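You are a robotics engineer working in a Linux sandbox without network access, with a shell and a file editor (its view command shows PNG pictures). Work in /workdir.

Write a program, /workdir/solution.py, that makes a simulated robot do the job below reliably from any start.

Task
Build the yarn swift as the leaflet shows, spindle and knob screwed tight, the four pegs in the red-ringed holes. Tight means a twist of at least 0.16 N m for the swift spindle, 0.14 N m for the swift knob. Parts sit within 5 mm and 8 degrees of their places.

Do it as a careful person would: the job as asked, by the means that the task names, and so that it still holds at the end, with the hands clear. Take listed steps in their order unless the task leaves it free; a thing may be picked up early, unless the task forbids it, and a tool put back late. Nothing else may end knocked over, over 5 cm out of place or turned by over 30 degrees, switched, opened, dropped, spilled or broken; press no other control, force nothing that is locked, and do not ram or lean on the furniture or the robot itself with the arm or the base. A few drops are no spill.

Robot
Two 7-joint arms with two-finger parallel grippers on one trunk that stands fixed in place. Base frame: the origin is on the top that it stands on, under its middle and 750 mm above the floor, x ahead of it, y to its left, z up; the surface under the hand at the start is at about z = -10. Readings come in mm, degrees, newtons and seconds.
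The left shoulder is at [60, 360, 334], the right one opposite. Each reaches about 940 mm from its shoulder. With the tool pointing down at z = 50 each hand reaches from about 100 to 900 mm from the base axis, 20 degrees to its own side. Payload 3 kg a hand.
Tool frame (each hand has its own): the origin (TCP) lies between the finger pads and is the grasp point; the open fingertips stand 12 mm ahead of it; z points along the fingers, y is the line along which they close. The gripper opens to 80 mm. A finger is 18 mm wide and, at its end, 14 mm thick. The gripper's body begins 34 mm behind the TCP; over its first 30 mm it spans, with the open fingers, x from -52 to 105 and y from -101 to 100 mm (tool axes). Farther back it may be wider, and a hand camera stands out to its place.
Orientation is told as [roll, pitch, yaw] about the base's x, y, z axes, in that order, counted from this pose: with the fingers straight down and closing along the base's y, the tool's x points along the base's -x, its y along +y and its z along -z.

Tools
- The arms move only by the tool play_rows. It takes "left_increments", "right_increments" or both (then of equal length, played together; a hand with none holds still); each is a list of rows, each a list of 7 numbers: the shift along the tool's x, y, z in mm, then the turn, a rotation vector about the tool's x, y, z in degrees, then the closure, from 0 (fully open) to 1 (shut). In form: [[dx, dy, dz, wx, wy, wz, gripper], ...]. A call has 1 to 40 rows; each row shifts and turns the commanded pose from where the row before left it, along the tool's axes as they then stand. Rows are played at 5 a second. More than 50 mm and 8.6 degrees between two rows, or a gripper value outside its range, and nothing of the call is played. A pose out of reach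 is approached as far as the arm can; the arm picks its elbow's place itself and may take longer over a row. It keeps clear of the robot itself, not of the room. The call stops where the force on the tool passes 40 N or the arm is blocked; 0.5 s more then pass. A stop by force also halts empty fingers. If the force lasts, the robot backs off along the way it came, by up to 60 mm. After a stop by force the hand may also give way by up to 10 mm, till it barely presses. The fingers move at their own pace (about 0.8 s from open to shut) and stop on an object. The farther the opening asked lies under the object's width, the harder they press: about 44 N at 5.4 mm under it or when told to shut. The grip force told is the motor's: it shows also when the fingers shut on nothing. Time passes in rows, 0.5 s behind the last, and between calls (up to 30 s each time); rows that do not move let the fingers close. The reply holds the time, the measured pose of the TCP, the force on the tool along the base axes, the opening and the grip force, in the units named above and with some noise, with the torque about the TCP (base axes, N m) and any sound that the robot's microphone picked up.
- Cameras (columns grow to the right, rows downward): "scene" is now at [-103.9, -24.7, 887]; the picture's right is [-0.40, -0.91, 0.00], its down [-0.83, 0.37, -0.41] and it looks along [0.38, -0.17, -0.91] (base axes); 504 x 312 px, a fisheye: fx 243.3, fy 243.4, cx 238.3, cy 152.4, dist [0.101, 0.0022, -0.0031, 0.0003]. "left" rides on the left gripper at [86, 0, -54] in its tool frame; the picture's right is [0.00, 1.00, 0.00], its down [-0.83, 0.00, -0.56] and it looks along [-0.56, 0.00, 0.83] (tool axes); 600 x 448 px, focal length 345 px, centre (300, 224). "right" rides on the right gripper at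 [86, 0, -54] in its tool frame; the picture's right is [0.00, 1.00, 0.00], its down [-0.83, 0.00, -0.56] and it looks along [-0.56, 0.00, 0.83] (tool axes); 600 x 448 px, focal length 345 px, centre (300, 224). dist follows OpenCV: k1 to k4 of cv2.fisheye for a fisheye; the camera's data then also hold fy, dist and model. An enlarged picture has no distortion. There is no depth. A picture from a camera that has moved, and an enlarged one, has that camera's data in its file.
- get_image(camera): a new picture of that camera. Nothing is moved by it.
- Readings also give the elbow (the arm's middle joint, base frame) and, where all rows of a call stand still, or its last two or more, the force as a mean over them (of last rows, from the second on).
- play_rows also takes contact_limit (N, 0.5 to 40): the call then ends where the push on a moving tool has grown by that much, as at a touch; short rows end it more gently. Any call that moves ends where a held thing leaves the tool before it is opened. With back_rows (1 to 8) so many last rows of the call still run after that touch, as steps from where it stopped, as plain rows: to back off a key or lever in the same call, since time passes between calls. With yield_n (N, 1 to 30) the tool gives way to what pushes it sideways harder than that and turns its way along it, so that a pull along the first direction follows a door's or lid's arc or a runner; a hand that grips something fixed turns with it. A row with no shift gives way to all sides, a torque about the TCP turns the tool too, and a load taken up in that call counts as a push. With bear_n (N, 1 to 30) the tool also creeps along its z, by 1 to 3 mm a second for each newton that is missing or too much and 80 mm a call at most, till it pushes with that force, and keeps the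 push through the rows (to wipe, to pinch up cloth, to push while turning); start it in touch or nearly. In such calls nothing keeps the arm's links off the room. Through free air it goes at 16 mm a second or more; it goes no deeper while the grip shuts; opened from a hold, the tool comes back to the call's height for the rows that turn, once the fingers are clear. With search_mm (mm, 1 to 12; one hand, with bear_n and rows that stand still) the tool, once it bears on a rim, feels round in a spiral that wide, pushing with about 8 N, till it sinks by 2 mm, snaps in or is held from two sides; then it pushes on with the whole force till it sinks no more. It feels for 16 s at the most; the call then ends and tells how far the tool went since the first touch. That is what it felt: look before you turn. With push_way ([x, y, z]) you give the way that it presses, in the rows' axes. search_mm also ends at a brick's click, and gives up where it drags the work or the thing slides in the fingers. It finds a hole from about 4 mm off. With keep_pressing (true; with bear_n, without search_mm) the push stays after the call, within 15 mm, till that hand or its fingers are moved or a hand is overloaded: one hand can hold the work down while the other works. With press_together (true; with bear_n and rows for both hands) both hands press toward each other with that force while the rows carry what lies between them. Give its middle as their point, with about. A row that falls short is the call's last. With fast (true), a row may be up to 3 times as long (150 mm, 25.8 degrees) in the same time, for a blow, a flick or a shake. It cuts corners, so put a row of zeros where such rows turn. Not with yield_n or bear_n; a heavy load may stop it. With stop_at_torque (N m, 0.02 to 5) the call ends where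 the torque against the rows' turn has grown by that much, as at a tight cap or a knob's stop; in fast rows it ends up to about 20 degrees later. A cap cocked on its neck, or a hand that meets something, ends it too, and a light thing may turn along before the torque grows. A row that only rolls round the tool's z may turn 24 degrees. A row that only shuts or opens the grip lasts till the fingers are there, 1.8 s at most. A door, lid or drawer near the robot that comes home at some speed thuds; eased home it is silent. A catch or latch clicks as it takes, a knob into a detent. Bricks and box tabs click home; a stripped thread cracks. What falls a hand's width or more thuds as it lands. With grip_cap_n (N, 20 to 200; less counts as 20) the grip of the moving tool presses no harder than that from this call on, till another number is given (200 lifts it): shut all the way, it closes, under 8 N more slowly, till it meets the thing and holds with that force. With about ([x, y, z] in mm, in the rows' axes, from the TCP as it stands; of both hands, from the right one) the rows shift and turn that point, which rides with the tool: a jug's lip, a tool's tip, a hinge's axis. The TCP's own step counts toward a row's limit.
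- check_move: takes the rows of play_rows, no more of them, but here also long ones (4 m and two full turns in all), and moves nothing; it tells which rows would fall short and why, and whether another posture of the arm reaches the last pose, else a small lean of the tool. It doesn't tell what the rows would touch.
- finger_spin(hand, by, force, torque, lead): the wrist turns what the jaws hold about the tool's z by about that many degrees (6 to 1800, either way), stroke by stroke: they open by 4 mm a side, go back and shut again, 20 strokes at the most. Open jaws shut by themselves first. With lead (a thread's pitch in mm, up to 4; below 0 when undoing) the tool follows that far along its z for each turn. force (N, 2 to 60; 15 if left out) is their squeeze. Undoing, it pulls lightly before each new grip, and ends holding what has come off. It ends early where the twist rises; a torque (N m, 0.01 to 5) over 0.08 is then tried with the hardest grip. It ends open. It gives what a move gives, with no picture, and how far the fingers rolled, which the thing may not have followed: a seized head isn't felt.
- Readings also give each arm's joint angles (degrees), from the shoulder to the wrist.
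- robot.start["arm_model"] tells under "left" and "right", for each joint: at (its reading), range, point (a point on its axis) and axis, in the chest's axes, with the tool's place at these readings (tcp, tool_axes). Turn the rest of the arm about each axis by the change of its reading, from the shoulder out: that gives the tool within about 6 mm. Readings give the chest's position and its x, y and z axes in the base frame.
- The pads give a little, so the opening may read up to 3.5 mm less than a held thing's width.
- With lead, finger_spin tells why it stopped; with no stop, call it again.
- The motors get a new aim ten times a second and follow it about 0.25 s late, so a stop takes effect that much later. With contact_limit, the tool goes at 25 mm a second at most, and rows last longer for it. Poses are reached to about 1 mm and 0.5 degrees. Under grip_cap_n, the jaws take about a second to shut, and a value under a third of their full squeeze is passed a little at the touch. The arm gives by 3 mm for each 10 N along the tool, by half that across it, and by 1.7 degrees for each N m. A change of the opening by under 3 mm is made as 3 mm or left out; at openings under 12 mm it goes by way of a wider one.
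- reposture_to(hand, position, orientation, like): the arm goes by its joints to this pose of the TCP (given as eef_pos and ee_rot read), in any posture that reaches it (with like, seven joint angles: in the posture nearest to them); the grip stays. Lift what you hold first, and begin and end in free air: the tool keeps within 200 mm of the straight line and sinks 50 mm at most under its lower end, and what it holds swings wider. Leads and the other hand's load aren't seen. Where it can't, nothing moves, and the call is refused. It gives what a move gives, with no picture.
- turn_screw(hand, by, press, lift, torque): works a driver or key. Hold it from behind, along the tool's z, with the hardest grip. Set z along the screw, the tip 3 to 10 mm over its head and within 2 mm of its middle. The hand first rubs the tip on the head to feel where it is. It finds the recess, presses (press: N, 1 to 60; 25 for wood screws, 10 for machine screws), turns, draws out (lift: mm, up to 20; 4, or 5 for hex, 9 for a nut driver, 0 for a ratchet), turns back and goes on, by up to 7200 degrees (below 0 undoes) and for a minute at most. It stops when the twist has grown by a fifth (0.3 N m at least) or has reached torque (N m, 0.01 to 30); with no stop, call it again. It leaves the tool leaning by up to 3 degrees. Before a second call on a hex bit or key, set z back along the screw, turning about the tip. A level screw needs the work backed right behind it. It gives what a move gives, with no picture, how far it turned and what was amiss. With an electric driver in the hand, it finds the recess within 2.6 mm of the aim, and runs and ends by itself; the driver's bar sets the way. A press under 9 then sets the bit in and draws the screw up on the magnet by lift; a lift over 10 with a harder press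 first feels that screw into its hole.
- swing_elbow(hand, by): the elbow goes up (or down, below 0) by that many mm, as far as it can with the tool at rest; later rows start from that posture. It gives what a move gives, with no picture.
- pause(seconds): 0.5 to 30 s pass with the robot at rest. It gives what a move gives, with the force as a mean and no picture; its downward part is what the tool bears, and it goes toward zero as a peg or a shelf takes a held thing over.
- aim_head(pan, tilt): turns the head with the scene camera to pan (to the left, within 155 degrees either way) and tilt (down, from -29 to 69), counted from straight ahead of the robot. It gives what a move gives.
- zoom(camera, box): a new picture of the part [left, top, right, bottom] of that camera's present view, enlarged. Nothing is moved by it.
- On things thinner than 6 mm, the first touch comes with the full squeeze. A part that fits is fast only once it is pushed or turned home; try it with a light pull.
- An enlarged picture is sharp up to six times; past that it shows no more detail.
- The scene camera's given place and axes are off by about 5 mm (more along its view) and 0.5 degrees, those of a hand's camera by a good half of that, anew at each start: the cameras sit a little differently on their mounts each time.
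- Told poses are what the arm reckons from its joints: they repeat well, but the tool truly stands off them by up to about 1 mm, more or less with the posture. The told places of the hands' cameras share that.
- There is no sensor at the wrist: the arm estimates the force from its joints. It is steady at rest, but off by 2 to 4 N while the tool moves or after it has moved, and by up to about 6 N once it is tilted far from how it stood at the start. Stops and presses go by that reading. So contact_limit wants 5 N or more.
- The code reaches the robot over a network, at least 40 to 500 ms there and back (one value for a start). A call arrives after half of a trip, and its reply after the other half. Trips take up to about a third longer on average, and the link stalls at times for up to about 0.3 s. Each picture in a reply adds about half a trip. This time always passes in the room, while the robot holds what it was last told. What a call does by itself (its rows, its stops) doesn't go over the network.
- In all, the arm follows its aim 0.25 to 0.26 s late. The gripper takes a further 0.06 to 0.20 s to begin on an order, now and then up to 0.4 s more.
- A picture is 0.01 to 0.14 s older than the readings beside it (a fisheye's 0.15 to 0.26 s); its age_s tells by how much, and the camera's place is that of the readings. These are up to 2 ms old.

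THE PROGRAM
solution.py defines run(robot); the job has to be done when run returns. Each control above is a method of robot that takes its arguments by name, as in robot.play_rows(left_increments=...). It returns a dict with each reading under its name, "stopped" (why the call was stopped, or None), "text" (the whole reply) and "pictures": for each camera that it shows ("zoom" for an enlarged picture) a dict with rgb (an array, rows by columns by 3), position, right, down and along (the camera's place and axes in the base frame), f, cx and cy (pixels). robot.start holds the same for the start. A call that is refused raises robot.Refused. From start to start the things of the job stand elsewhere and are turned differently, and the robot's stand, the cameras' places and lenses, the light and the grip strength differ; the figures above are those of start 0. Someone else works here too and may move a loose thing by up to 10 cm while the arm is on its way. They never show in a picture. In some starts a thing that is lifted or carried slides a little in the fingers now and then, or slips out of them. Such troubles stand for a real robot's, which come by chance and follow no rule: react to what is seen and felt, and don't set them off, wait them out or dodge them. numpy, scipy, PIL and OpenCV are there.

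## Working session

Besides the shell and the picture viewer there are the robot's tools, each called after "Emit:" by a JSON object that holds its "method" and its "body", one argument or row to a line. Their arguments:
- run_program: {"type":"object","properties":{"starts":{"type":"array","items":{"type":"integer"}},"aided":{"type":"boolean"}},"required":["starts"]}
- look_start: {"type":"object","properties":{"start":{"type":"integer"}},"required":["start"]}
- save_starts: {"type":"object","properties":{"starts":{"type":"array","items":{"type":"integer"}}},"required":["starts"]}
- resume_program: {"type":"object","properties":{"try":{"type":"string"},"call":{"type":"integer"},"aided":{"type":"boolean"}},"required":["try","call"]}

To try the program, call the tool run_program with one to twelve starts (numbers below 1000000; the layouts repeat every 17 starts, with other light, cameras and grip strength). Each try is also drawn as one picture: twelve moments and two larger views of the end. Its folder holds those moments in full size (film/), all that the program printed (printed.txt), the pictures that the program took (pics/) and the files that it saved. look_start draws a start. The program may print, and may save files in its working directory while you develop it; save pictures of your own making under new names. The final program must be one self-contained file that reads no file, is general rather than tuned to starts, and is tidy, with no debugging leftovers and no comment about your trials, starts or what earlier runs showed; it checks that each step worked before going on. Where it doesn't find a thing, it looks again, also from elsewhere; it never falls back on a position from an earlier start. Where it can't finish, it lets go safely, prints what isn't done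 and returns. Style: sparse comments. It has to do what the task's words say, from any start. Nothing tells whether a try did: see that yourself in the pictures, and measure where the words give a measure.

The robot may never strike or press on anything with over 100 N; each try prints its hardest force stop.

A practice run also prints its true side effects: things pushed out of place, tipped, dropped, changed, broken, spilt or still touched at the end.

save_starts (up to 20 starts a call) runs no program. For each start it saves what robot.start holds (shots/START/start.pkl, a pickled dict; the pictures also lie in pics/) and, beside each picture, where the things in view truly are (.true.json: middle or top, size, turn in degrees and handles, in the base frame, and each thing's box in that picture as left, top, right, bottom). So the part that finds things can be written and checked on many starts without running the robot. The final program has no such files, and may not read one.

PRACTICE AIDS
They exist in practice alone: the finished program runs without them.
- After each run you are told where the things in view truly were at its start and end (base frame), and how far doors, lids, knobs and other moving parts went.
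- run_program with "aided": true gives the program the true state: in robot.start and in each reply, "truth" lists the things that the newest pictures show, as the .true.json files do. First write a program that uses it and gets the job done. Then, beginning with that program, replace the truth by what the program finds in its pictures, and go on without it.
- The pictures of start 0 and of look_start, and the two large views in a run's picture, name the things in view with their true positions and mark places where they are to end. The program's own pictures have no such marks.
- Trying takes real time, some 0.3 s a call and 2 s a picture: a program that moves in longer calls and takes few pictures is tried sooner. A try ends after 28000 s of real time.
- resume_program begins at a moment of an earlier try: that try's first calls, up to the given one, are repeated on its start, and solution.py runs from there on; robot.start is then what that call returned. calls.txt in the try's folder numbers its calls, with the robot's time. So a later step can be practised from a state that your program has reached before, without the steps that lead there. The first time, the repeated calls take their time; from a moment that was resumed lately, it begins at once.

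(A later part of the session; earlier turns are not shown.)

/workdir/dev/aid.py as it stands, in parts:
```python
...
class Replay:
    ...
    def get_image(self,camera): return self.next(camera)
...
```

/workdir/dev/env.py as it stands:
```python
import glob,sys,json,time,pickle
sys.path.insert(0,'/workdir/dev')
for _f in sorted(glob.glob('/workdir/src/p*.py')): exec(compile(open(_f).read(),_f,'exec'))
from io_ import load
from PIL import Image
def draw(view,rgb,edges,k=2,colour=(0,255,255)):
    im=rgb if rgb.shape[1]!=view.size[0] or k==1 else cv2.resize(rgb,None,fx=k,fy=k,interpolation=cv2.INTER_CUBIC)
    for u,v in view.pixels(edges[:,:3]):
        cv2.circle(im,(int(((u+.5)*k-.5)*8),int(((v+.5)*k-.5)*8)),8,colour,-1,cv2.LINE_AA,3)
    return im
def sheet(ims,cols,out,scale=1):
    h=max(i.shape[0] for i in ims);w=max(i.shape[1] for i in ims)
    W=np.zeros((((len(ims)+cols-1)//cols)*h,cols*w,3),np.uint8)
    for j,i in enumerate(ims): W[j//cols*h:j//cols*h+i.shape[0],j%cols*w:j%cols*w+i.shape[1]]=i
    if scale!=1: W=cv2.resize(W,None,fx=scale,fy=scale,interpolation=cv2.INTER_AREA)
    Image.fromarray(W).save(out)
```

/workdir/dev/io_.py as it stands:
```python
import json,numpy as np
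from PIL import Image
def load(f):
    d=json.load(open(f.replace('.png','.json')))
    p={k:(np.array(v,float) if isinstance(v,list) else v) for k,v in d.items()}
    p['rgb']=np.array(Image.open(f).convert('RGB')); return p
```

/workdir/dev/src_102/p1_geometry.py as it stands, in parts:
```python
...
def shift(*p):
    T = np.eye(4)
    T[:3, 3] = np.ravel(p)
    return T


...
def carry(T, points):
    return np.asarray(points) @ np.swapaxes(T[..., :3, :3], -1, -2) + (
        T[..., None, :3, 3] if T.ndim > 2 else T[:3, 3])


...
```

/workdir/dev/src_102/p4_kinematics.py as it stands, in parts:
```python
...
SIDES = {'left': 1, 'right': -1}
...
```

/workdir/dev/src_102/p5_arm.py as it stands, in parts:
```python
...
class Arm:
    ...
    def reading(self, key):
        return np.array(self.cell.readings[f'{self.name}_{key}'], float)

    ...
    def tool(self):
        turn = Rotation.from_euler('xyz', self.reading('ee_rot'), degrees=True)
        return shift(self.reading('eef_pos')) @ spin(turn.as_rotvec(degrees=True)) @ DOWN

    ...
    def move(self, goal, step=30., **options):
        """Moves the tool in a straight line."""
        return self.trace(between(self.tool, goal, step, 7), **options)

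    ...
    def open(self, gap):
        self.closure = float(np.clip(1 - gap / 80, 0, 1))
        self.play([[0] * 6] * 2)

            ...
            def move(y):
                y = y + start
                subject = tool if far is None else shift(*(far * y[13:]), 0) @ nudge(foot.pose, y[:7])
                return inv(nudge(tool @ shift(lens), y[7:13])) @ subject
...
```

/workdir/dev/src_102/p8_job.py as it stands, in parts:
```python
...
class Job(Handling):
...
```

Emit:
{"method": "run_program", "body": {
  "starts": [312,313,314,315,316,317]
}}

```text
start 312: the program ran to its end; ended at 1686 s after 709 calls; force stops 0; side effects: none; picture: runs/102_start312/film.png
truly, at the start (base frame, mm): limestone swift foot middle [259.0, -221.0, 28.0], turned 83.0 degrees; brass washer middle [385.0, -436.0, 20.0], turned -90.0 degrees; dark swift arm middle [359.0, -64.0, 5.0], turned 8.0 degrees; pale swift arm middle [251.0, 56.0, 5.0], turned -167.0 degrees; skein peg middle [277.0, -528.0, 56.0], turned -119.0 degrees; skein peg middle [253.0, -572.0, 56.0], turned -119.0 degrees; swift spindle middle [453.0, -250.0, 12.0], turned 175.0 degrees; swift knob middle [448.0, -554.0, 12.0], turned -109.0 degrees; washer block middle [385.0, -436.0, 10.0], turned -90.0 degrees; peg block middle [241.0, -593.0, 4.0], turned -119.0 degrees; leaflet middle [721.0, -360.0, 133.0], turned -81.0 degrees
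truly, at the end (base frame, mm): limestone swift foot middle [258.0, -221.0, 28.0], turned 83.0 degrees; brass washer middle [259.0, -220.0, 136.0], turned -59.0 degrees; dark swift arm middle [258.0, -220.0, 149.0], turned -178.0 degrees; pale swift arm middle [258.0, -220.0, 149.0], turned 91.0 degrees; skein peg middle [277.0, -528.0, 56.0], turned -119.0 degrees; skein peg middle [108.0, -33.0, 3.0], turned 3.0 degrees; skein peg middle [255.0, -84.0, 202.0], turned 62.0 degrees; skein peg middle [397.0, -216.0, 202.0], turned -61.0 degrees; swift spindle middle [258.0, -221.0, 111.0], turned -180.0 degrees; swift knob middle [258.0, -221.0, 180.0], turned 75.0 degrees
The spindle is tight: it withstands 0.26 N m.
The knob is tight: it withstands 0.21 N m.
Trying again: the peg slid in the fingers.
Trying again: the peg slid in the fingers.
Trying again: no room to set the peg down.
Trying again: the peg slid in the fingers.
Trying again: no room to set the peg down.
Trying again: no room to set the peg down.
Trying again: no room to set the peg down.
Trying again: no room to set the peg down.
Trying again: no room to set the peg down.
Trying again: no room to set the peg down.
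Trying again: no room to set the peg down.
Trying again: no room to set the peg down.
Trying again: no room to set the peg down.
Trying again: no room to set the peg down.
Trying again: no room to set the peg down.
Trying again: no room to set the peg down.
Trying again: no room to set the peg down.
Trying again: no room to set the peg down.
Trying again: no room to set the peg down.
Trying again: no room to set the peg down.
Stopped: no room to set the peg down. Not fitted: peg, peg.

start 313: the program ran to its end; ended at 1054 s after 635 calls; force stops 0; side effects: none; picture: runs/102_start313/film.png
truly, at the start (base frame, mm): limestone swift foot middle [171.0, 53.0, 30.0], turned 6.0 degrees; brass washer middle [440.0, 65.0, 21.0], turned -124.0 degrees; dark swift arm middle [420.0, 254.0, 5.0], turned -4.0 degrees; pale swift arm middle [405.0, 406.0, 5.0], turned 22.0 degrees; skein peg middle [214.0, -151.0, 60.0], turned -96.0 degrees; skein peg middle [208.0, -204.0, 60.0], turned -96.0 degrees; skein peg middle [202.0, -256.0, 60.0], turned -96.0 degrees; skein peg middle [196.0, -308.0, 60.0], turned -96.0 degrees; swift spindle middle [440.0, -122.0, 12.0], turned -88.0 degrees; swift knob middle [442.0, -262.0, 12.0], turned -101.0 degrees; leaflet middle [626.0, -53.0, 120.0], turned -81.0 degrees; washer block middle [440.0, 65.0, 10.0], turned -124.0 degrees; peg block middle [205.0, -230.0, 4.0], turned -96.0 degrees
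truly, at the end (base frame, mm): limestone swift foot middle [171.0, 53.0, 30.0], turned 6.0 degrees; dark swift arm middle [170.0, 53.0, 158.0], turned -29.0 degrees; pale swift arm middle [171.0, 53.0, 158.0], turned -119.0 degrees; skein peg middle [44.0, 124.0, 214.0], turned 144.0 degrees; skein peg middle [100.0, -75.0, 214.0], turned -34.0 degrees; skein peg middle [298.0, -19.0, 214.0], turned 56.0 degrees; skein peg middle [243.0, 180.0, 214.0], turned -156.0 degrees; swift spindle middle [171.0, 53.0, 118.0], turned -37.0 degrees; swift knob middle [171.0, 53.0, 190.0], turned 161.0 degrees
Trying again: the spindle has moved.
The spindle is tight: it withstands 0.28 N m.
Trying again: the dark arm slipped out.
The dark arm has left the right hand.
The knob is tight: it withstands 0.19 N m.
Trying again: the left arm found no way.
The swift is built.

start 314: the program ran to its end; ended at 942 s after 570 calls; force stops 0; side effects: none; picture: runs/102_start314/film.png
truly, at the start (base frame, mm): limestone swift foot middle [325.0, 18.0, 35.0], turned -12.0 degrees; brass washer middle [365.0, -145.0, 26.0], turned -87.0 degrees; dark swift arm middle [374.0, 189.0, 10.0], turned -7.0 degrees; pale swift arm middle [494.0, 312.0, 10.0], turned 10.0 degrees; skein peg middle [267.0, -263.0, 63.0], turned -101.0 degrees; skein peg middle [257.0, -313.0, 63.0], turned -101.0 degrees; skein peg middle [248.0, -363.0, 63.0], turned -101.0 degrees; skein peg middle [238.0, -413.0, 63.0], turned -101.0 degrees; swift spindle middle [424.0, -255.0, 18.0], turned -167.0 degrees; swift knob middle [86.0, -188.0, 18.0], turned 7.0 degrees; leaflet middle [624.0, -361.0, 136.0], turned -90.0 degrees; peg block middle [253.0, -338.0, 10.0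], turned -101.0 degrees; washer block middle [365.0, -145.0, 16.0], turned -87.0 degrees
truly, at the end (base frame, mm): limestone swift foot middle [324.0, 18.0, 35.0], turned -12.0 degrees; brass washer middle [325.0, 18.0, 144.0], turned -176.0 degrees; dark swift arm middle [324.0, 19.0, 158.0], turned -104.0 degrees; pale swift arm middle [324.0, 19.0, 158.0], turned 167.0 degrees; skein peg middle [357.0, 154.0, 212.0], turned -27.0 degrees; skein peg middle [188.0, 51.0, 212.0], turned -84.0 degrees; skein peg middle [291.0, -117.0, 212.0], turned 4.0 degrees; skein peg middle [461.0, -14.0, 211.0], turned -177.0 degrees; swift spindle middle [324.0, 18.0, 119.0], turned 68.0 degrees; swift knob middle [324.0, 18.0, 189.0], turned 121.0 degrees
The spindle is tight: it withstands 0.30 N m.
The knob is tight: it withstands 0.21 N m.
The swift is built.

start 315: the program ran to its end; ended at 941 s after 622 calls; force stops 0; side effects: none; picture: runs/102_start315/film.png
truly, at the start (base frame, mm): limestone swift foot middle [505.0, 81.0, 25.0], turned 179.0 degrees; brass washer middle [394.0, -140.0, 16.0], turned -83.0 degrees; dark swift arm middle [530.0, 217.0, 1.0], turned -1.0 degrees; pale swift arm middle [444.0, 388.0, 1.0], turned 20.0 degrees; skein peg middle [172.0, -148.0, 52.0], turned -91.0 degrees; skein peg middle [170.0, -197.0, 52.0], turned -91.0 degrees; skein peg middle [169.0, -246.0, 52.0], turned -91.0 degrees; skein peg middle [168.0, -295.0, 52.0], turned -91.0 degrees; swift spindle middle [245.0, -28.0, 8.0], turned 0.0 degrees; swift knob middle [231.0, 125.0, 8.0], turned 145.0 degrees; leaflet middle [629.0, -290.0, 132.0], turned -87.0 degrees; washer block middle [394.0, -140.0, 6.0], turned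 -83.0 degrees
truly, at the end (base frame, mm): limestone swift foot middle [504.0, 81.0, 25.0], turned 179.0 degrees; dark swift arm middle [503.0, 80.0, 144.0], turned -16.0 degrees; pale swift arm middle [504.0, 80.0, 144.0], turned -106.0 degrees; skein peg middle [372.0, 119.0, 196.0], turned -76.0 degrees; skein peg middle [467.0, -51.0, 196.0], turned -168.0 degrees; skein peg middle [633.0, 42.0, 197.0], turned -169.0 degrees; skein peg middle [540.0, 213.0, 196.0], turned -136.0 degrees; swift spindle middle [504.0, 81.0, 107.0], turned -165.0 degrees; swift knob middle [504.0, 81.0, 175.0], turned 86.0 degrees
The spindle is tight: it withstands 0.22 N m.
The knob is tight: it withstands 0.23 N m.
The swift is built.

start 316: the program ran to its end; ended at 2206 s after 1178 calls; force stops 0; side effects: none; picture: runs/102_start316/film.png
truly, at the start (base frame, mm): limestone swift foot middle [225.0, 212.0, 27.0], turned -93.0 degrees; brass washer middle [485.0, -2.0, 18.0], turned -95.0 degrees; dark swift arm middle [416.0, 453.0, 3.0], turned -8.0 degrees; pale swift arm middle [446.0, 313.0, 3.0], turned -6.0 degrees; skein peg middle [169.0, -24.0, 55.0], turned -95.0 degrees; skein peg middle [165.0, -74.0, 55.0], turned -95.0 degrees; skein peg middle [161.0, -125.0, 55.0], turned -95.0 degrees; skein peg middle [156.0, -175.0, 55.0], turned -95.0 degrees; swift spindle middle [441.0, 158.0, 10.0], turned 68.0 degrees; swift knob middle [337.0, -8.0, 10.0], turned -145.0 degrees; washer block middle [485.0, -2.0, 8.0], turned -95.0 degrees; leaflet middle [635.0, -274.0, 116.0], turned -108.0 degrees
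truly, at the end (base frame, mm): limestone swift foot middle [238.0, 183.0, 27.0], turned -94.0 degrees; dark swift arm middle [239.0, 183.0, 150.0], turned -70.0 degrees; pale swift arm middle [238.0, 183.0, 150.0], turned -160.0 degrees; skein peg middle [512.0, 317.0, 1.0], turned 152.0 degrees; skein peg middle [121.0, -65.0, 13.0], turned -85.0 degrees; skein peg middle [190.0, 315.0, 204.0], turned -41.0 degrees; skein peg middle [105.0, 134.0, 203.0], turned -41.0 degrees; swift spindle middle [238.0, 183.0, 112.0], turned -90.0 degrees; swift knob middle [238.0, 183.0, 181.0], turned -52.0 degrees
The spindle is tight: it withstands 0.32 N m.
The knob is tight: it withstands 0.23 N m.
Trying again: the right hand did not get through.
Trying again: the right hand did not get through.
Trying again: the peg has moved.
Trying again: the peg has moved.
Trying again: the peg is not seen where it was.
Trying again: the peg is not seen where it was.
Trying again: the peg cannot be reached.
Trying again: the left hand did not get through.
Trying again: the peg cannot be reached.
Trying again: the peg has moved.
Trying again: the left hand did not get through.
Trying again: the left hand did not get through.
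Trying again: the peg cannot be reached.
Trying again: the left hand did not get through.
Trying again: the right hand did not get through.
Trying again: the right hand did not get through.
Trying again: the right hand did not get through.
Trying again: the peg cannot be reached.
Trying again: the right hand did not get through.
Trying again: the left hand did not get through.
Trying again: the hole under the peg has no red ring.
Trying again: the peg has moved.
Trying again: the swift is not where it was.
Trying again: the swift is not where it was.
Trying again: the hole under the peg has no red ring.
Trying again: the hole under the peg has no red ring.
Trying again: the hole under the peg has no red ring.
Trying again: the peg has moved.
Trying again: the peg slipped out.
The peg has left the left hand.
Trying again: the left arm was stopped on its way (stopped (left hand): the held thing left the tool; the commanded pose is now the measured one).
The peg has left the left hand.
The peg has left the left hand.
Stopped: the peg slipped out. Not fitted: peg, peg.

start 317: the program ran to its end; ended at 1170 s after 633 calls; force stops 0; side effects: none; picture: runs/102_start317/film.png
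truly, at the start (base frame, mm): limestone swift foot middle [168.0, 168.0, 33.0], turned 80.0 degrees; brass washer middle [340.0, 24.0, 24.0], turned -97.0 degrees; dark swift arm middle [334.0, 345.0, 9.0], turned 0.0 degrees; pale swift arm middle [320.0, 481.0, 9.0], turned 177.0 degrees; skein peg middle [203.0, 0.0, 61.0], turned -84.0 degrees; skein peg middle [208.0, -50.0, 61.0], turned -84.0 degrees; skein peg middle [213.0, -101.0, 61.0], turned -84.0 degrees; skein peg middle [218.0, -151.0, 61.0], turned -84.0 degrees; swift spindle middle [428.0, 103.0, 16.0], turned -100.0 degrees; swift knob middle [108.0, -147.0, 16.0], turned -132.0 degrees; leaflet middle [655.0, -86.0, 141.0], turned -91.0 degrees; washer block middle [340.0, 24.0, 14.0], turned -97.0 degrees
truly, at the end (base frame, mm): limestone swift foot middle [168.0, 168.0, 33.0], turned 80.0 degrees; dark swift arm middle [167.0, 168.0, 155.0], turned -105.0 degrees; pale swift arm middle [167.0, 168.0, 155.0], turned 165.0 degrees; skein peg middle [205.0, 302.0, 208.0], turned -69.0 degrees; skein peg middle [32.0, 205.0, 208.0], turned -162.0 degrees; skein peg middle [301.0, 132.0, 208.0], turned -162.0 degrees; skein peg middle [130.0, 34.0, 208.0], turned 20.0 degrees; swift spindle middle [168.0, 168.0, 117.0], turned 176.0 degrees; swift knob middle [168.0, 168.0, 186.0], turned 136.0 degrees
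The spindle is tight: it withstands 0.27 N m.
The knob is tight: it withstands 0.26 N m.
The swift is built.
```

View /workdir/runs/102_start312/film.png

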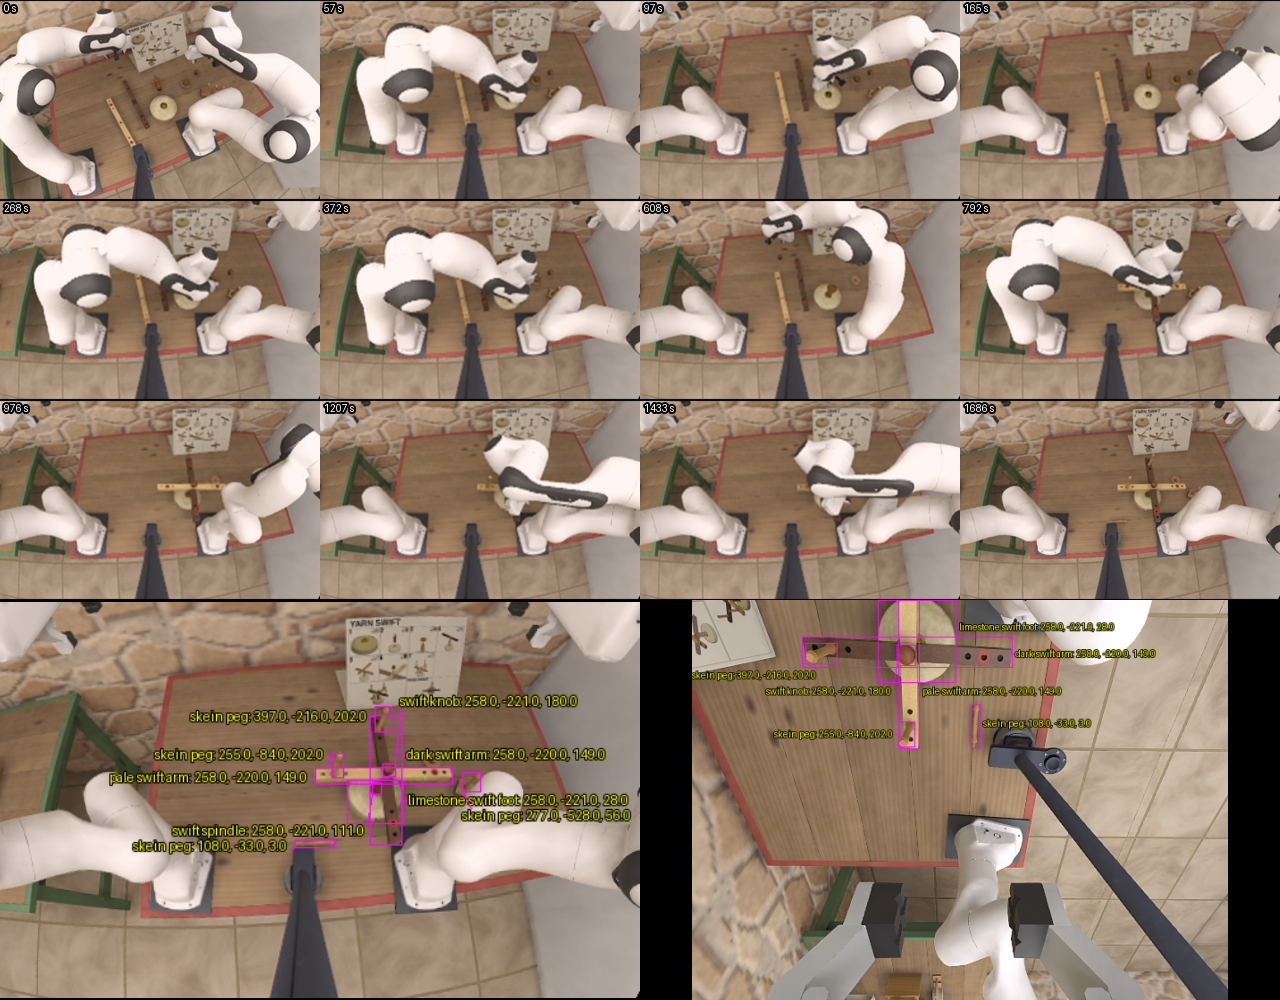

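```bash
cd /workdir; ls runs/102_start312 runs/102_start312/pics | head -20; wc -l runs/102_start312/calls.txt; sed -n '500,720p' runs/102_start312/calls.txt | cut -c1-150; cat dev/pz.py
```

```text
runs/102_start312:
calls.txt
film
film.png
pics
printed.txt
solution.py

runs/102_start312/pics:
000_left.json
000_left.png
000_right.json
000_right.png
000_scene.json
000_scene.png
012_scene.json
012_scene.png
013_zoom.json
013_zoom.png
014_zoom.json
709 runs/102_start312/calls.txt
500 1007.0 s play_rows
501 1008.2 s play_rows
502 1009.5 s play_rows
503 1013.7 s play_rows
504 1017.8 s play_rows
505 1020.1 s play_rows
506 1021.6 s play_rows
507 1022.0 s zoom
508 1022.9 s zoom
509 1025.4 s play_rows
510 1027.2 s play_rows
511 1032.0 s play_rows
512 1034.7 s reposture_to
513 1037.2 s reposture_to
514 1038.3 s play_rows
515 1038.7 s zoom
516 1045.0 s play_rows
517 1045.4 s zoom
518 1046.9 s play_rows
519 1048.3 s play_rows
520 1049.6 s play_rows
521 1052.6 s play_rows
522 1053.9 s play_rows
523 1055.4 s play_rows
524 1057.3 s play_rows
525 1059.2 s play_rows
526 1062.2 s play_rows
527 1062.6 s zoom
528 1065.0 s reposture_to
529 1067.0 s reposture_to
530 1068.9 s reposture_to
531 1070.7 s reposture_to
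532 1071.8 s play_rows
533 1072.2 s zoom
534 1072.8 s zoom
535 1076.9 s play_rows
536 1077.3 s zoom
537 1077.9 s zoom
538 1080.6 s play_rows
539 1081.9 s play_rows
540 1083.3 s play_rows
541 1087.4 s play_rows
542 1091.0 s play_rows
543 1093.3 s play_rows
544 1094.8 s play_rows
545 1095.2 s zoom
546 1096.0 s zoom
547 1098.6 s play_rows
548 1100.5 s play_rows
549 1105.7 s play_rows
550 1108.0 s reposture_to
551 1110.1 s reposture_to
552 1112.8 s reposture_to
553 1114.0 s play_rows
554 1114.3 s zoom
555 1120.6 s play_rows
556 1121.0 s zoom
557 1122.5 s play_rows
558 1123.9 s play_rows
559 1125.3 s play_rows
560 1128.3 s play_rows
561 1129.7 s play_rows
562 1131.0 s play_rows
563 1132.9 s play_rows
564 1134.9 s play_rows
565 1137.8 s play_rows
566 1138.2 s zoom
567 1138.9 s zoom
568 1142.7 s reposture_to
569 1144.8 s reposture_to
570 1147.0 s reposture_to
571 1148.0 s play_rows
572 1148.4 s zoom
573 1149.0 s zoom
574 1150.1 s zoom
575 1150.8 s zoom
576 1154.8 s play_rows
577 1155.2 s zoom
578 1155.9 s zoom
579 1157.1 s zoom
580 1157.7 s zoom
581 1161.2 s play_rows
582 1162.5 s play_rows
583 1163.9 s play_rows
584 1167.5 s play_rows
585 1169.2 s play_rows
586 1171.9 s play_rows
587 1172.3 s zoom
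588 1173.0 s zoom
589 1175.0 s play_rows
590 1176.3 s play_rows
591 1177.6 s play_rows
592 1181.3 s play_rows
593 1182.9 s play_rows
594 1185.6 s play_rows
595 1186.0 s zoom
596 1186.6 s zoom
597 1188.7 s play_rows
598 1190.0 s play_rows
599 1191.3 s play_rows
600 1194.9 s play_rows
601 1196.6 s play_rows
602 1199.3 s play_rows
603 1199.7 s zoom
604 1200.4 s zoom
605 1201.5 s zoom
606 1203.4 s play_rows
607 1204.9 s play_rows
608 1206.8 s play_rows
609 1207.2 s zoom
610 1207.8 s zoom
611 1210.2 s reposture_to
612 1211.3 s play_rows
613 1211.7 s zoom
614 1212.3 s zoom
615 1213.5 s zoom
616 1214.1 s zoom
617 1218.1 s play_rows
618 1218.5 s zoom
619 1219.1 s zoom
620 1220.2 s zoom
621 1220.8 s zoom
622 1224.6 s play_rows
623 1225.9 s play_rows
624 1227.2 s play_rows
625 1231.0 s play_rows
626 1232.7 s play_rows
627 1235.6 s play_rows
628 1236.0 s zoom
629 1236.6 s zoom
630 1237.8 s zoom
631 1239.3 s play_rows
632 1240.6 s play_rows
633 1241.9 s play_rows
634 1245.7 s play_rows
635 1247.4 s play_rows
636 1250.3 s play_rows
637 1250.7 s zoom
638 1251.4 s zoom
639 1252.5 s zoom
640 1254.4 s play_rows
641 1256.0 s play_rows
642 1257.8 s play_rows
643 1274.0 s play_rows
644 1274.4 s zoom
645 1275.0 s zoom
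646 1277.3 s reposture_to
647 1278.4 s play_rows
648 1278.8 s zoom
649 1279.5 s zoom
650 1280.6 s zoom
651 1281.3 s zoom
652 1285.3 s play_rows
653 1285.7 s zoom
654 1286.3 s zoom
655 1287.6 s zoom
656 1289.5 s play_rows
657 1291.5 s play_rows
658 1293.4 s play_rows
659 1293.9 s zoom
660 1294.5 s zoom
661 1295.8 s zoom
662 1314.4 s play_rows
663 1331.9 s play_rows
664 1332.3 s zoom
665 1332.9 s zoom
666 1334.2 s zoom
667 1353.0 s play_rows
668 1353.4 s zoom
669 1354.0 s zoom
670 1355.2 s zoom
671 1373.7 s play_rows
672 1392.1 s play_rows
673 1392.5 s zoom
674 1393.1 s zoom
675 1394.3 s zoom
676 1412.8 s play_rows
677 1413.2 s zoom
678 1413.9 s zoom
679 1433.2 s play_rows
680 1451.2 s play_rows
681 1451.6 s zoom
682 1452.2 s zoom
683 1472.8 s play_rows
684 1473.2 s zoom
685 1473.8 s zoom
686 1493.3 s play_rows
687 1512.7 s play_rows
688 1513.1 s zoom
689 1513.8 s zoom
690 1535.9 s play_rows
691 1536.3 s zoom
692 1537.0 s zoom
693 1556.7 s play_rows
694 1576.0 s play_rows
695 1576.4 s zoom
696 1577.0 s zoom
697 1598.3 s play_rows
698 1598.7 s zoom
699 1599.3 s zoom
700 1619.8 s play_rows
701 1640.5 s play_rows
702 1668.0 s play_rows
703 1674.1 s play_rows
704 1675.7 s play_rows
705 1678.1 s play_rows
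706 1680.6 s play_rows
707 1682.6 s reposture_to
708 1684.7 s reposture_to
709 1685.8 s play_rows
"""python dev/pz.py RUN first last cols scale -> /tmp/s.png : the program's zoom pictures by call number"""
import sys,glob,cv2,numpy as np
run,a,b,cols,k=sys.argv[1],int(sys.argv[2]),int(sys.argv[3]),int(sys.argv[4]),float(sys.argv[5])
d=glob.glob(f'/workdir/runs/{run}*')[0]
calls=[int(l.split()[0]) for l in open(d+'/calls.txt') if l.split()[-1]=='zoom']
fs=sorted(glob.glob(d+'/pics/*_zoom.png'),key=lambda f:int(f.split('/')[-1].split('_')[0]))
print(len(calls),len(fs)); ims=[]
for c,f in zip(calls[::-1],fs[::-1]):
    if a<=c<=b:
        im=cv2.resize(cv2.imread(f),(int(600*k),int(448*k)),interpolation=cv2.INTER_AREA); cv2.putText(im,str(c),(4,16),0,.6,(0,255,255),2); ims.insert(0,im)
while len(ims)%cols: ims.append(ims[0]*0)
cv2.imwrite('/tmp/s.png',np.vstack([np.hstack(ims[i:i+cols]) for i in range(0,len(ims),cols)]))
```

```bash
cd /workdir; python dev/pz.py 102_start312 554 630 6 0.4
```

```text
190 190
```

View /tmp/s.png

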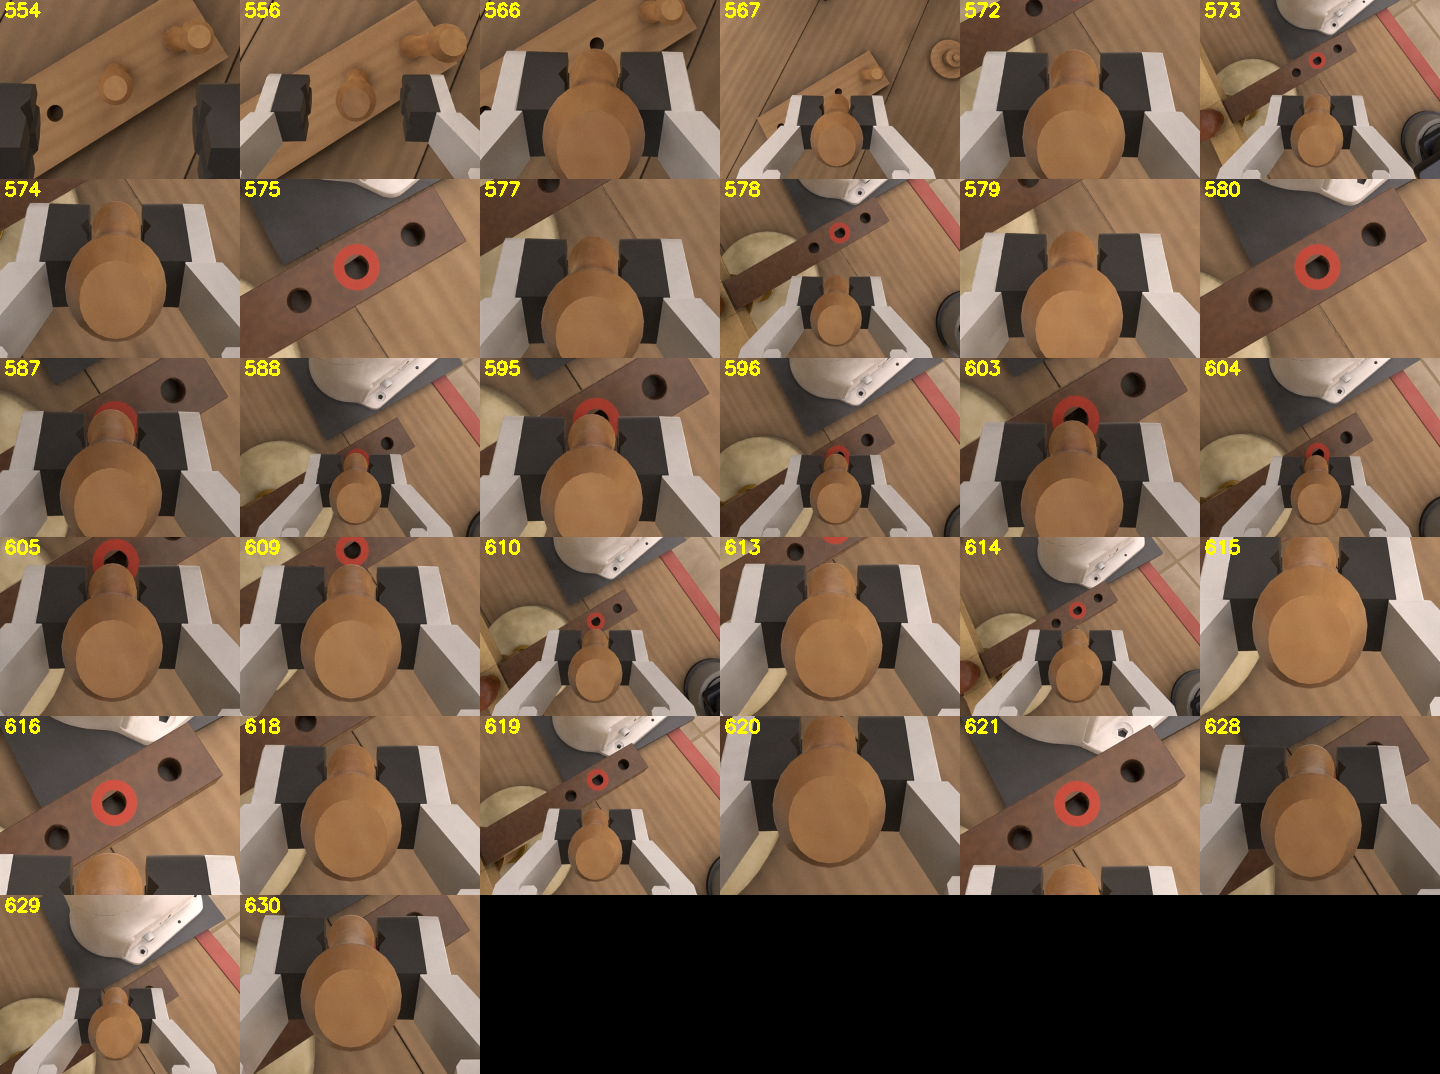

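View /workdir/runs/102_start316/film.png

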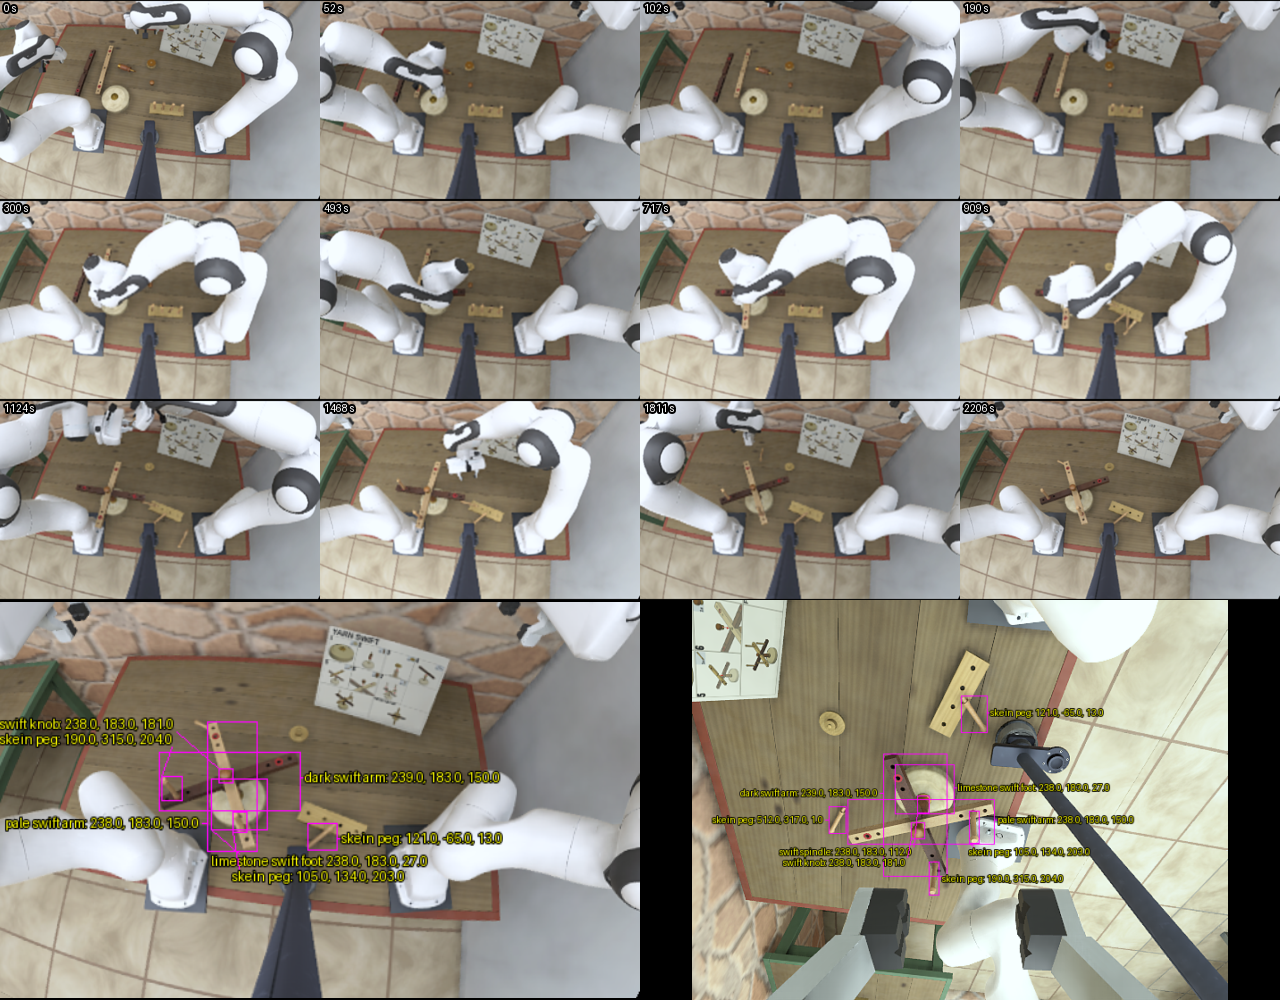

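```bash
cd /workdir; python dev/pz.py 102_start316 400 560 8 0.32; awk 'NR>=400 && NR<=560 {printf "%s:%s ", $1, substr($4,1,3)} END {print ""}' runs/102_start316/calls.txt
```

```text
237 237
400:pla 401:pla 402:pla 403:pla 404:pla 405:pla 406:zoo 407:pla 408:pla 409:pla 410:pla 411:pla 412:pla 413:pla 414:pla 415:zoo 416:pla 417:pla 418:pla 419:pla 420:pla 421:pla 422:pla 423:pla 424:zoo 425:pla 426:pla 427:pla 428:pla 429:pla 430:pla 431:pla 432:pla 433:pla 434:pla 435:pla 436:pla 437:pla 438:pla 439:pla 440:rep 441:rep 442:pla 443:zoo 444:pla 445:zoo 446:pla 447:pla 448:pla 449:pla 450:pla 451:pla 452:pla 453:pla 454:pla 455:zoo 456:rep 457:rep 458:rep 459:pla 460:zoo 461:zoo 462:pla 463:pla 464:pla 465:pla 466:pla 467:zoo 468:rep 469:pla 470:zoo 471:zoo 472:pla 473:pla 474:pla 475:pla 476:pla 477:rep 478:rep 479:rep 480:pla 481:pla 482:pla 483:pla 484:pla 485:pla 486:pla 487:pla 488:pla 489:pla 490:pla 491:pla 492:rep 493:pla 494:zoo 495:zoo 496:zoo 497:pla 498:rep 499:pla 500:zoo 501:zoo 502:zoo 503:pla 504:rep 505:rep 506:rep 507:rep 508:rep 509:pla 510:zoo 511:zoo 512:zoo 513:zoo 514:rep 515:rep 516:rep 517:rep 518:rep 519:pla 520:zoo 521:rep 522:rep 523:pla 524:rep 525:rep 526:rep 527:pla 528:zoo 529:zoo 530:zoo 531:pla 532:rep 533:pla 534:zoo 535:zoo 536:zoo 537:zoo 538:rep 539:pla 540:zoo 541:rep 542:pla 543:zoo 544:pla 545:rep 546:rep 547:pla 548:rep 549:rep 550:pla 551:zoo 552:pla 553:pla 554:pla 555:zoo 556:pla 557:rep 558:rep 559:pla 560:rep 
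```

View /tmp/s.png

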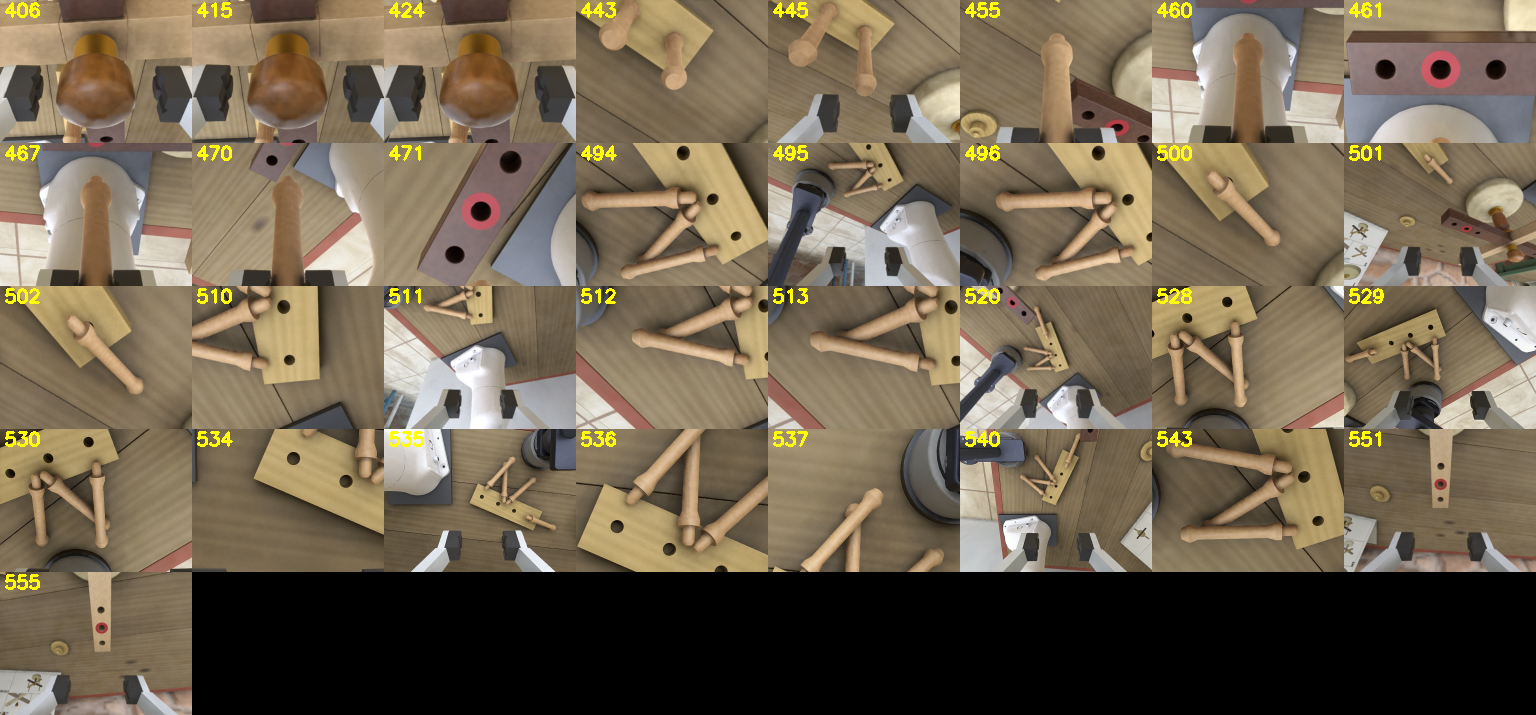

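```bash
cd /workdir; sed -n '455,496p' runs/102_start316/calls.txt | awk '{printf "%s %s %s (%.1f)\n",$1,$2,$4,$2-p; p=$2}'; cat dev/probe.py; cat dev/cling.py | head -40; cat dev/aid.py | head -80
```

```text
455 760.3 zoom (760.3)
456 762.6 reposture_to (2.3)
457 764.6 reposture_to (2.0)
458 766.6 reposture_to (2.0)
459 767.5 play_rows (0.9)
460 767.7 zoom (0.2)
461 768.0 zoom (0.3)
462 770.7 play_rows (2.7)
463 771.6 play_rows (0.9)
464 772.5 play_rows (0.9)
465 773.9 play_rows (1.4)
466 775.4 play_rows (1.5)
467 775.6 zoom (0.2)
468 778.5 reposture_to (2.9)
469 779.5 play_rows (1.0)
470 779.6 zoom (0.1)
471 780.0 zoom (0.4)
472 782.9 play_rows (2.9)
473 783.8 play_rows (0.9)
474 784.8 play_rows (1.0)
475 786.2 play_rows (1.4)
476 787.7 play_rows (1.5)
477 819.5 reposture_to (31.8)
478 821.3 reposture_to (1.8)
479 823.0 reposture_to (1.7)
480 823.9 play_rows (0.9)
481 825.1 play_rows (1.2)
482 826.2 play_rows (1.1)
483 827.3 play_rows (1.1)
484 833.3 play_rows (6.0)
485 834.4 play_rows (1.1)
486 835.5 play_rows (1.1)
487 841.9 play_rows (6.4)
488 843.4 play_rows (1.5)
489 844.9 play_rows (1.5)
490 847.6 play_rows (2.7)
491 857.9 play_rows (10.3)
492 863.2 reposture_to (5.3)
493 864.1 play_rows (0.9)
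494 864.3 zoom (0.2)
495 864.8 zoom (0.5)
496 869.3 zoom (4.5)
open('/workdir/dev/env.py').close()
def run(robot):
    r=robot.get_image(camera='scene')
    for t in r.get('truth',[]):
        if 'foot' in t['name'] or 'arm' in t['name']: print(t['name'],t['centre'],t['yaw'],t['tilt'])
    r=robot.pause(seconds=.5)
    for k in ('left_eef_pos','left_joint angles','right_eef_pos','right_joint angles'): print(k,r[k])
exec(open('/workdir/dev/env.py').read())
np.set_printoptions(precision=1,suppress=True,linewidth=200)
def setup(robot,side='left'):
    pics={n:robot.get_image(camera=n)['pictures'][n] for n in SIDES}
    robot.start=dict(robot.pause(seconds=.5),pictures=pics)
    job=Job(robot); arm=job.arms[side=='right']
    def tell(tag,pic=False):
        p=robot.get_image(camera=side); T=p['truth']
        pegs=[t for t in T if 'skein' in t['name'] and t['centre'][2]>150]; foot=[t['centre'] for t in T if 'foot' in t['name'] or 'dark' in t['name']]
        t=min(pegs,key=lambda t:norm(t['centre']-arm.tool[:3,3]))
        print(tag,'gap',arm.gap,'peg in tool',carry(inv(arm.tool),t['centre']),'z',t['centre'][2],'tilt',t['tilt'],'yaw',t['yaw'],foot[:1],arm.reading('wrist_force'))
        if pic: Image.fromarray(robot.zoom(camera=side,box=[200,310,384,448])['pictures']['zoom']['rgb']).save(tag+'.png')
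        return np.array(t['centre'])
    return job,arm,tell
def pry_test(robot,roll,angles,gap=24,hub=(171,53)):
    job,arm,tell=setup(robot)
    arm.open(gap)
    if roll: arm.roll(roll)
    T=arm.tool; radial=unit(np.r_[T[:2,3]-hub,0]); print('radial in tool',radial@T[:3,:3])
    for a in angles:
        st=arm.move(nudge(shift(T[:3,3]),[0,0,0,*(a*radial)])@T,contact_limit=15); tell('twist%d %d %s %s'%(a,norm(rotvec(inv(T)@arm.tool)),bool(st),arm.reading('torque')))
    arm.open(35); tell('end')
def true_things(truth):
    """Poses from the practice truth."""
    out=[]; s=None
    for t in truth:
        if 'arm' in t['name'] and t['tilt']<3: s=t['size'][0]/380
    if s is None:
        s=[t['size'][0]/170 for t in truth if 'foot' in t['name']][0]
    for t in truth:
        n=t['name']; c=np.array(t['centre'],float)
        kind={'limestone swift foot':'foot','brass washer':'washer','dark swift arm':'dark arm','pale swift arm':'pale arm','skein peg':'peg','swift spindle':'spindle','swift knob':'knob','leaflet':'leaflet'}.get(n)
        if kind is None: continue
        sh=SHAPES[kind]
        if kind=='leaflet':
            k=t['size'][0]/426
            out.append(Thing(kind,kind,shift(c[0],c[1],t['foot_top_z'][0])@spin(Z,t['yaw'])@shift(0,-t['size'][1]/2,0),k)); continue
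        L=22 if 'arm' in kind else sh.h[-1]
        if t['tilt']>60 and 'arm' not in kind: T=shift(c)@spin(Z,t['yaw']+180)@spin(Y,90)@shift(0,0,-L*s/2)
        else: T=shift(c)@spin(Z,t['yaw'])@shift(0,0,-L*s/2)
        out.append(Thing(kind,{'washer':'washer on block','peg':'peg in block'}.get(kind,kind) if t['tilt']<20 and c[2]<100 else kind,T,s))
    return out,s
def layout(i):
    T={}
    for j in [i%17]+[k for k in (17,28,34,45,51,62) if k%17==i%17]:
        for f in sorted(glob.glob(f'/workdir/shots/{j}/pics/*.true.json')):
            for t in json.load(open(f))['things']:
                if not any(u['name']==t['name'] and norm(np.subtract(u['centre'],t['centre']))<10 for u in T.values()): T[len(T)]=t
    if i%17==10: T[99]=dict(name='leaflet',centre=[635,-274,116],size=[398,182,251],yaw=-108,tilt=0,foot_top_z=[-9,242])
    return list(T.values())

def spy_on(c):
    """Saves every enlarged picture with the readings beside it."""
    import os; os.makedirs('d',exist_ok=True)
    call=c.call
    def spy(name,**k):
        r=call(name,**k); spy.calls+=1
        if 'truth' in r: spy.truth=r['truth']
        if name in('zoom','get_image'):
            p=dict(r['pictures']['zoom' if name=='zoom' else k['camera']]); p['rgb']=cv2.imencode('.png',p['rgb'])[1]
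            pickle.dump(dict(pic=p,name=name,args=k,tag=spy.tag,readings={a:b for a,b in c.readings.items() if a not in('pictures','truth')},truth=r.get('truth')),open(f'd/{spy.calls:04d}.pkl','wb'))
        return r
    spy.calls=0; spy.tag=''; c.call=spy
    return spy
def shot(f):
    e=pickle.load(open(f,'rb')); e['pic']['rgb']=cv2.imdecode(e['pic']['rgb'],1); return e
class Replay:
    """Stands in for the robot: gives back the saved pictures of a collecting run in their order."""
    class Refused(Exception): pass
    def __init__(self,run):
        self.shots=[shot(f) for f in sorted(glob.glob(f'/workdir/runs/{run}/d/*.pkl'))]; self.i=0
        self.start=dict(pickle.load(open('/workdir/shots/0/start.pkl','rb')))
        self.truth=[e['truth'] for e in self.shots if e['name']=='get_image'][0]
    def cell(self):
        c=Cell(self); c.readings=self.shots[0]['readings']; c.park=lambda:None; return c
    def aim_head(self,**k): return {}
    def next(self,key):
        self.i+=1; return {'pictures':{key:self.shots[self.i-1]['pic']}}
    def get_image(self,camera): return self.next(camera)
    def zoom(self,**k): return self.next('zoom')
def rgb_of(v):
    mix=np.array([[.33,.33,.33],[.8,-.8,0],[.3,.3,-.6]]); return np.clip(v.colours@inv(mix).T*115,0,255).astype(np.uint8)

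def snapshot(self):
    return dict(things=[dict(vars(t)) for t in self.things],built=[self.things.index(t) for t in self.built],
        plain={k:v for k,v in vars(self).items() if k not in('robot','readings','things','built','arms','spy','call','leave_stand','mirages','threaded')},threaded=self.things.index(self.threaded) if self.threaded else None,
        readings={a:b for a,b in self.readings.items() if a not in('pictures','truth')},
        arms=[dict(mount=a.mount,mount_error=a.mount_error,hold=a.hold,closure=a.closure,trail=a.trail,grip=a.grip and tuple(a.grip),load=self.things.index(a.load) if a.load else None) for a in self.arms])
def restore(job,S):
    job.things=[]
    for d in S['things']:
        t=Thing.__new__(Thing); t.misses=0; t.socket=None; vars(t).update(d); job.things.append(t)
    job.built=[job.things[i] for i in S['built']]; vars(job).update(S['plain']); job.threaded=None if S.get('threaded') is None else job.things[S['threaded']]
    for a,d in zip(job.arms,S['arms']):
        vars(a).update(d); a.grip=d['grip'] and Grip(*(*d['grip'],0)[:5]); a.load=None if d['load'] is None else job.things[d['load']]
def state_at(run,call):
    """The job's state as the given call returned and just before the next one."""
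    return pickle.load(open(glob.glob(f'/workdir/runs/{run}*/s/{call:04d}.pkl')[0],'rb'))
class Dead:
    class Refused(Exception): pass
    start=None
def offline(run,call):
```

```bash
cd /workdir; sed -n '80,120p' dev/aid.py; cat > solution.py <<'E'
exec(open('/workdir/dev/env.py').read())
np.set_printoptions(precision=1,suppress=True,linewidth=200)
def run(robot):
    pics={n:robot.get_image(camera=n)['pictures'][n] for n in SIDES}
    robot.start=dict(robot.pause(seconds=.5),pictures=pics)
    job=Job(robot); arm=job.arms[1]; ims=[]
    def tell(tag):
        p=robot.get_image(camera='right'); ims.append(p['pictures']['right']['rgb'])
        print(tag,'gap',arm.gap,'tool',arm.tool[:3,3],arm.reading('ee_rot'),arm.reading('wrist_force'))
        for t in p['truth']:
            if 'peg' in t['name']: print('   ',t['name'],t['centre'],t['tilt'],t['yaw'],t['size'],carry(inv(arm.tool),t['centre']))
    tell('open')
    for k in range(3):
        arm.move(shift(0,0,13)@arm.tool,15); tell('up%d'%k)
    sheet(ims,2,'sheet.png')
E
```

```text
def offline(run,call):
    Dead.start=dict(pickle.load(open('/workdir/shots/0/start.pkl','rb')))
    job=Job(Dead()); S=state_at(run,call); restore(job,S); job.readings=S['readings']; return job
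def overview_of(f):
    import os
    fs=[g for g in sorted(glob.glob(os.path.dirname(f)+'/*.pkl')) if g>=f][:8]
    R=Replay.__new__(Replay); R.shots=[shot(g) for g in fs]; R.i=0; R.start=dict(pickle.load(open('/workdir/shots/0/start.pkl','rb')))
    c=R.cell(); return c,c.overview()
```

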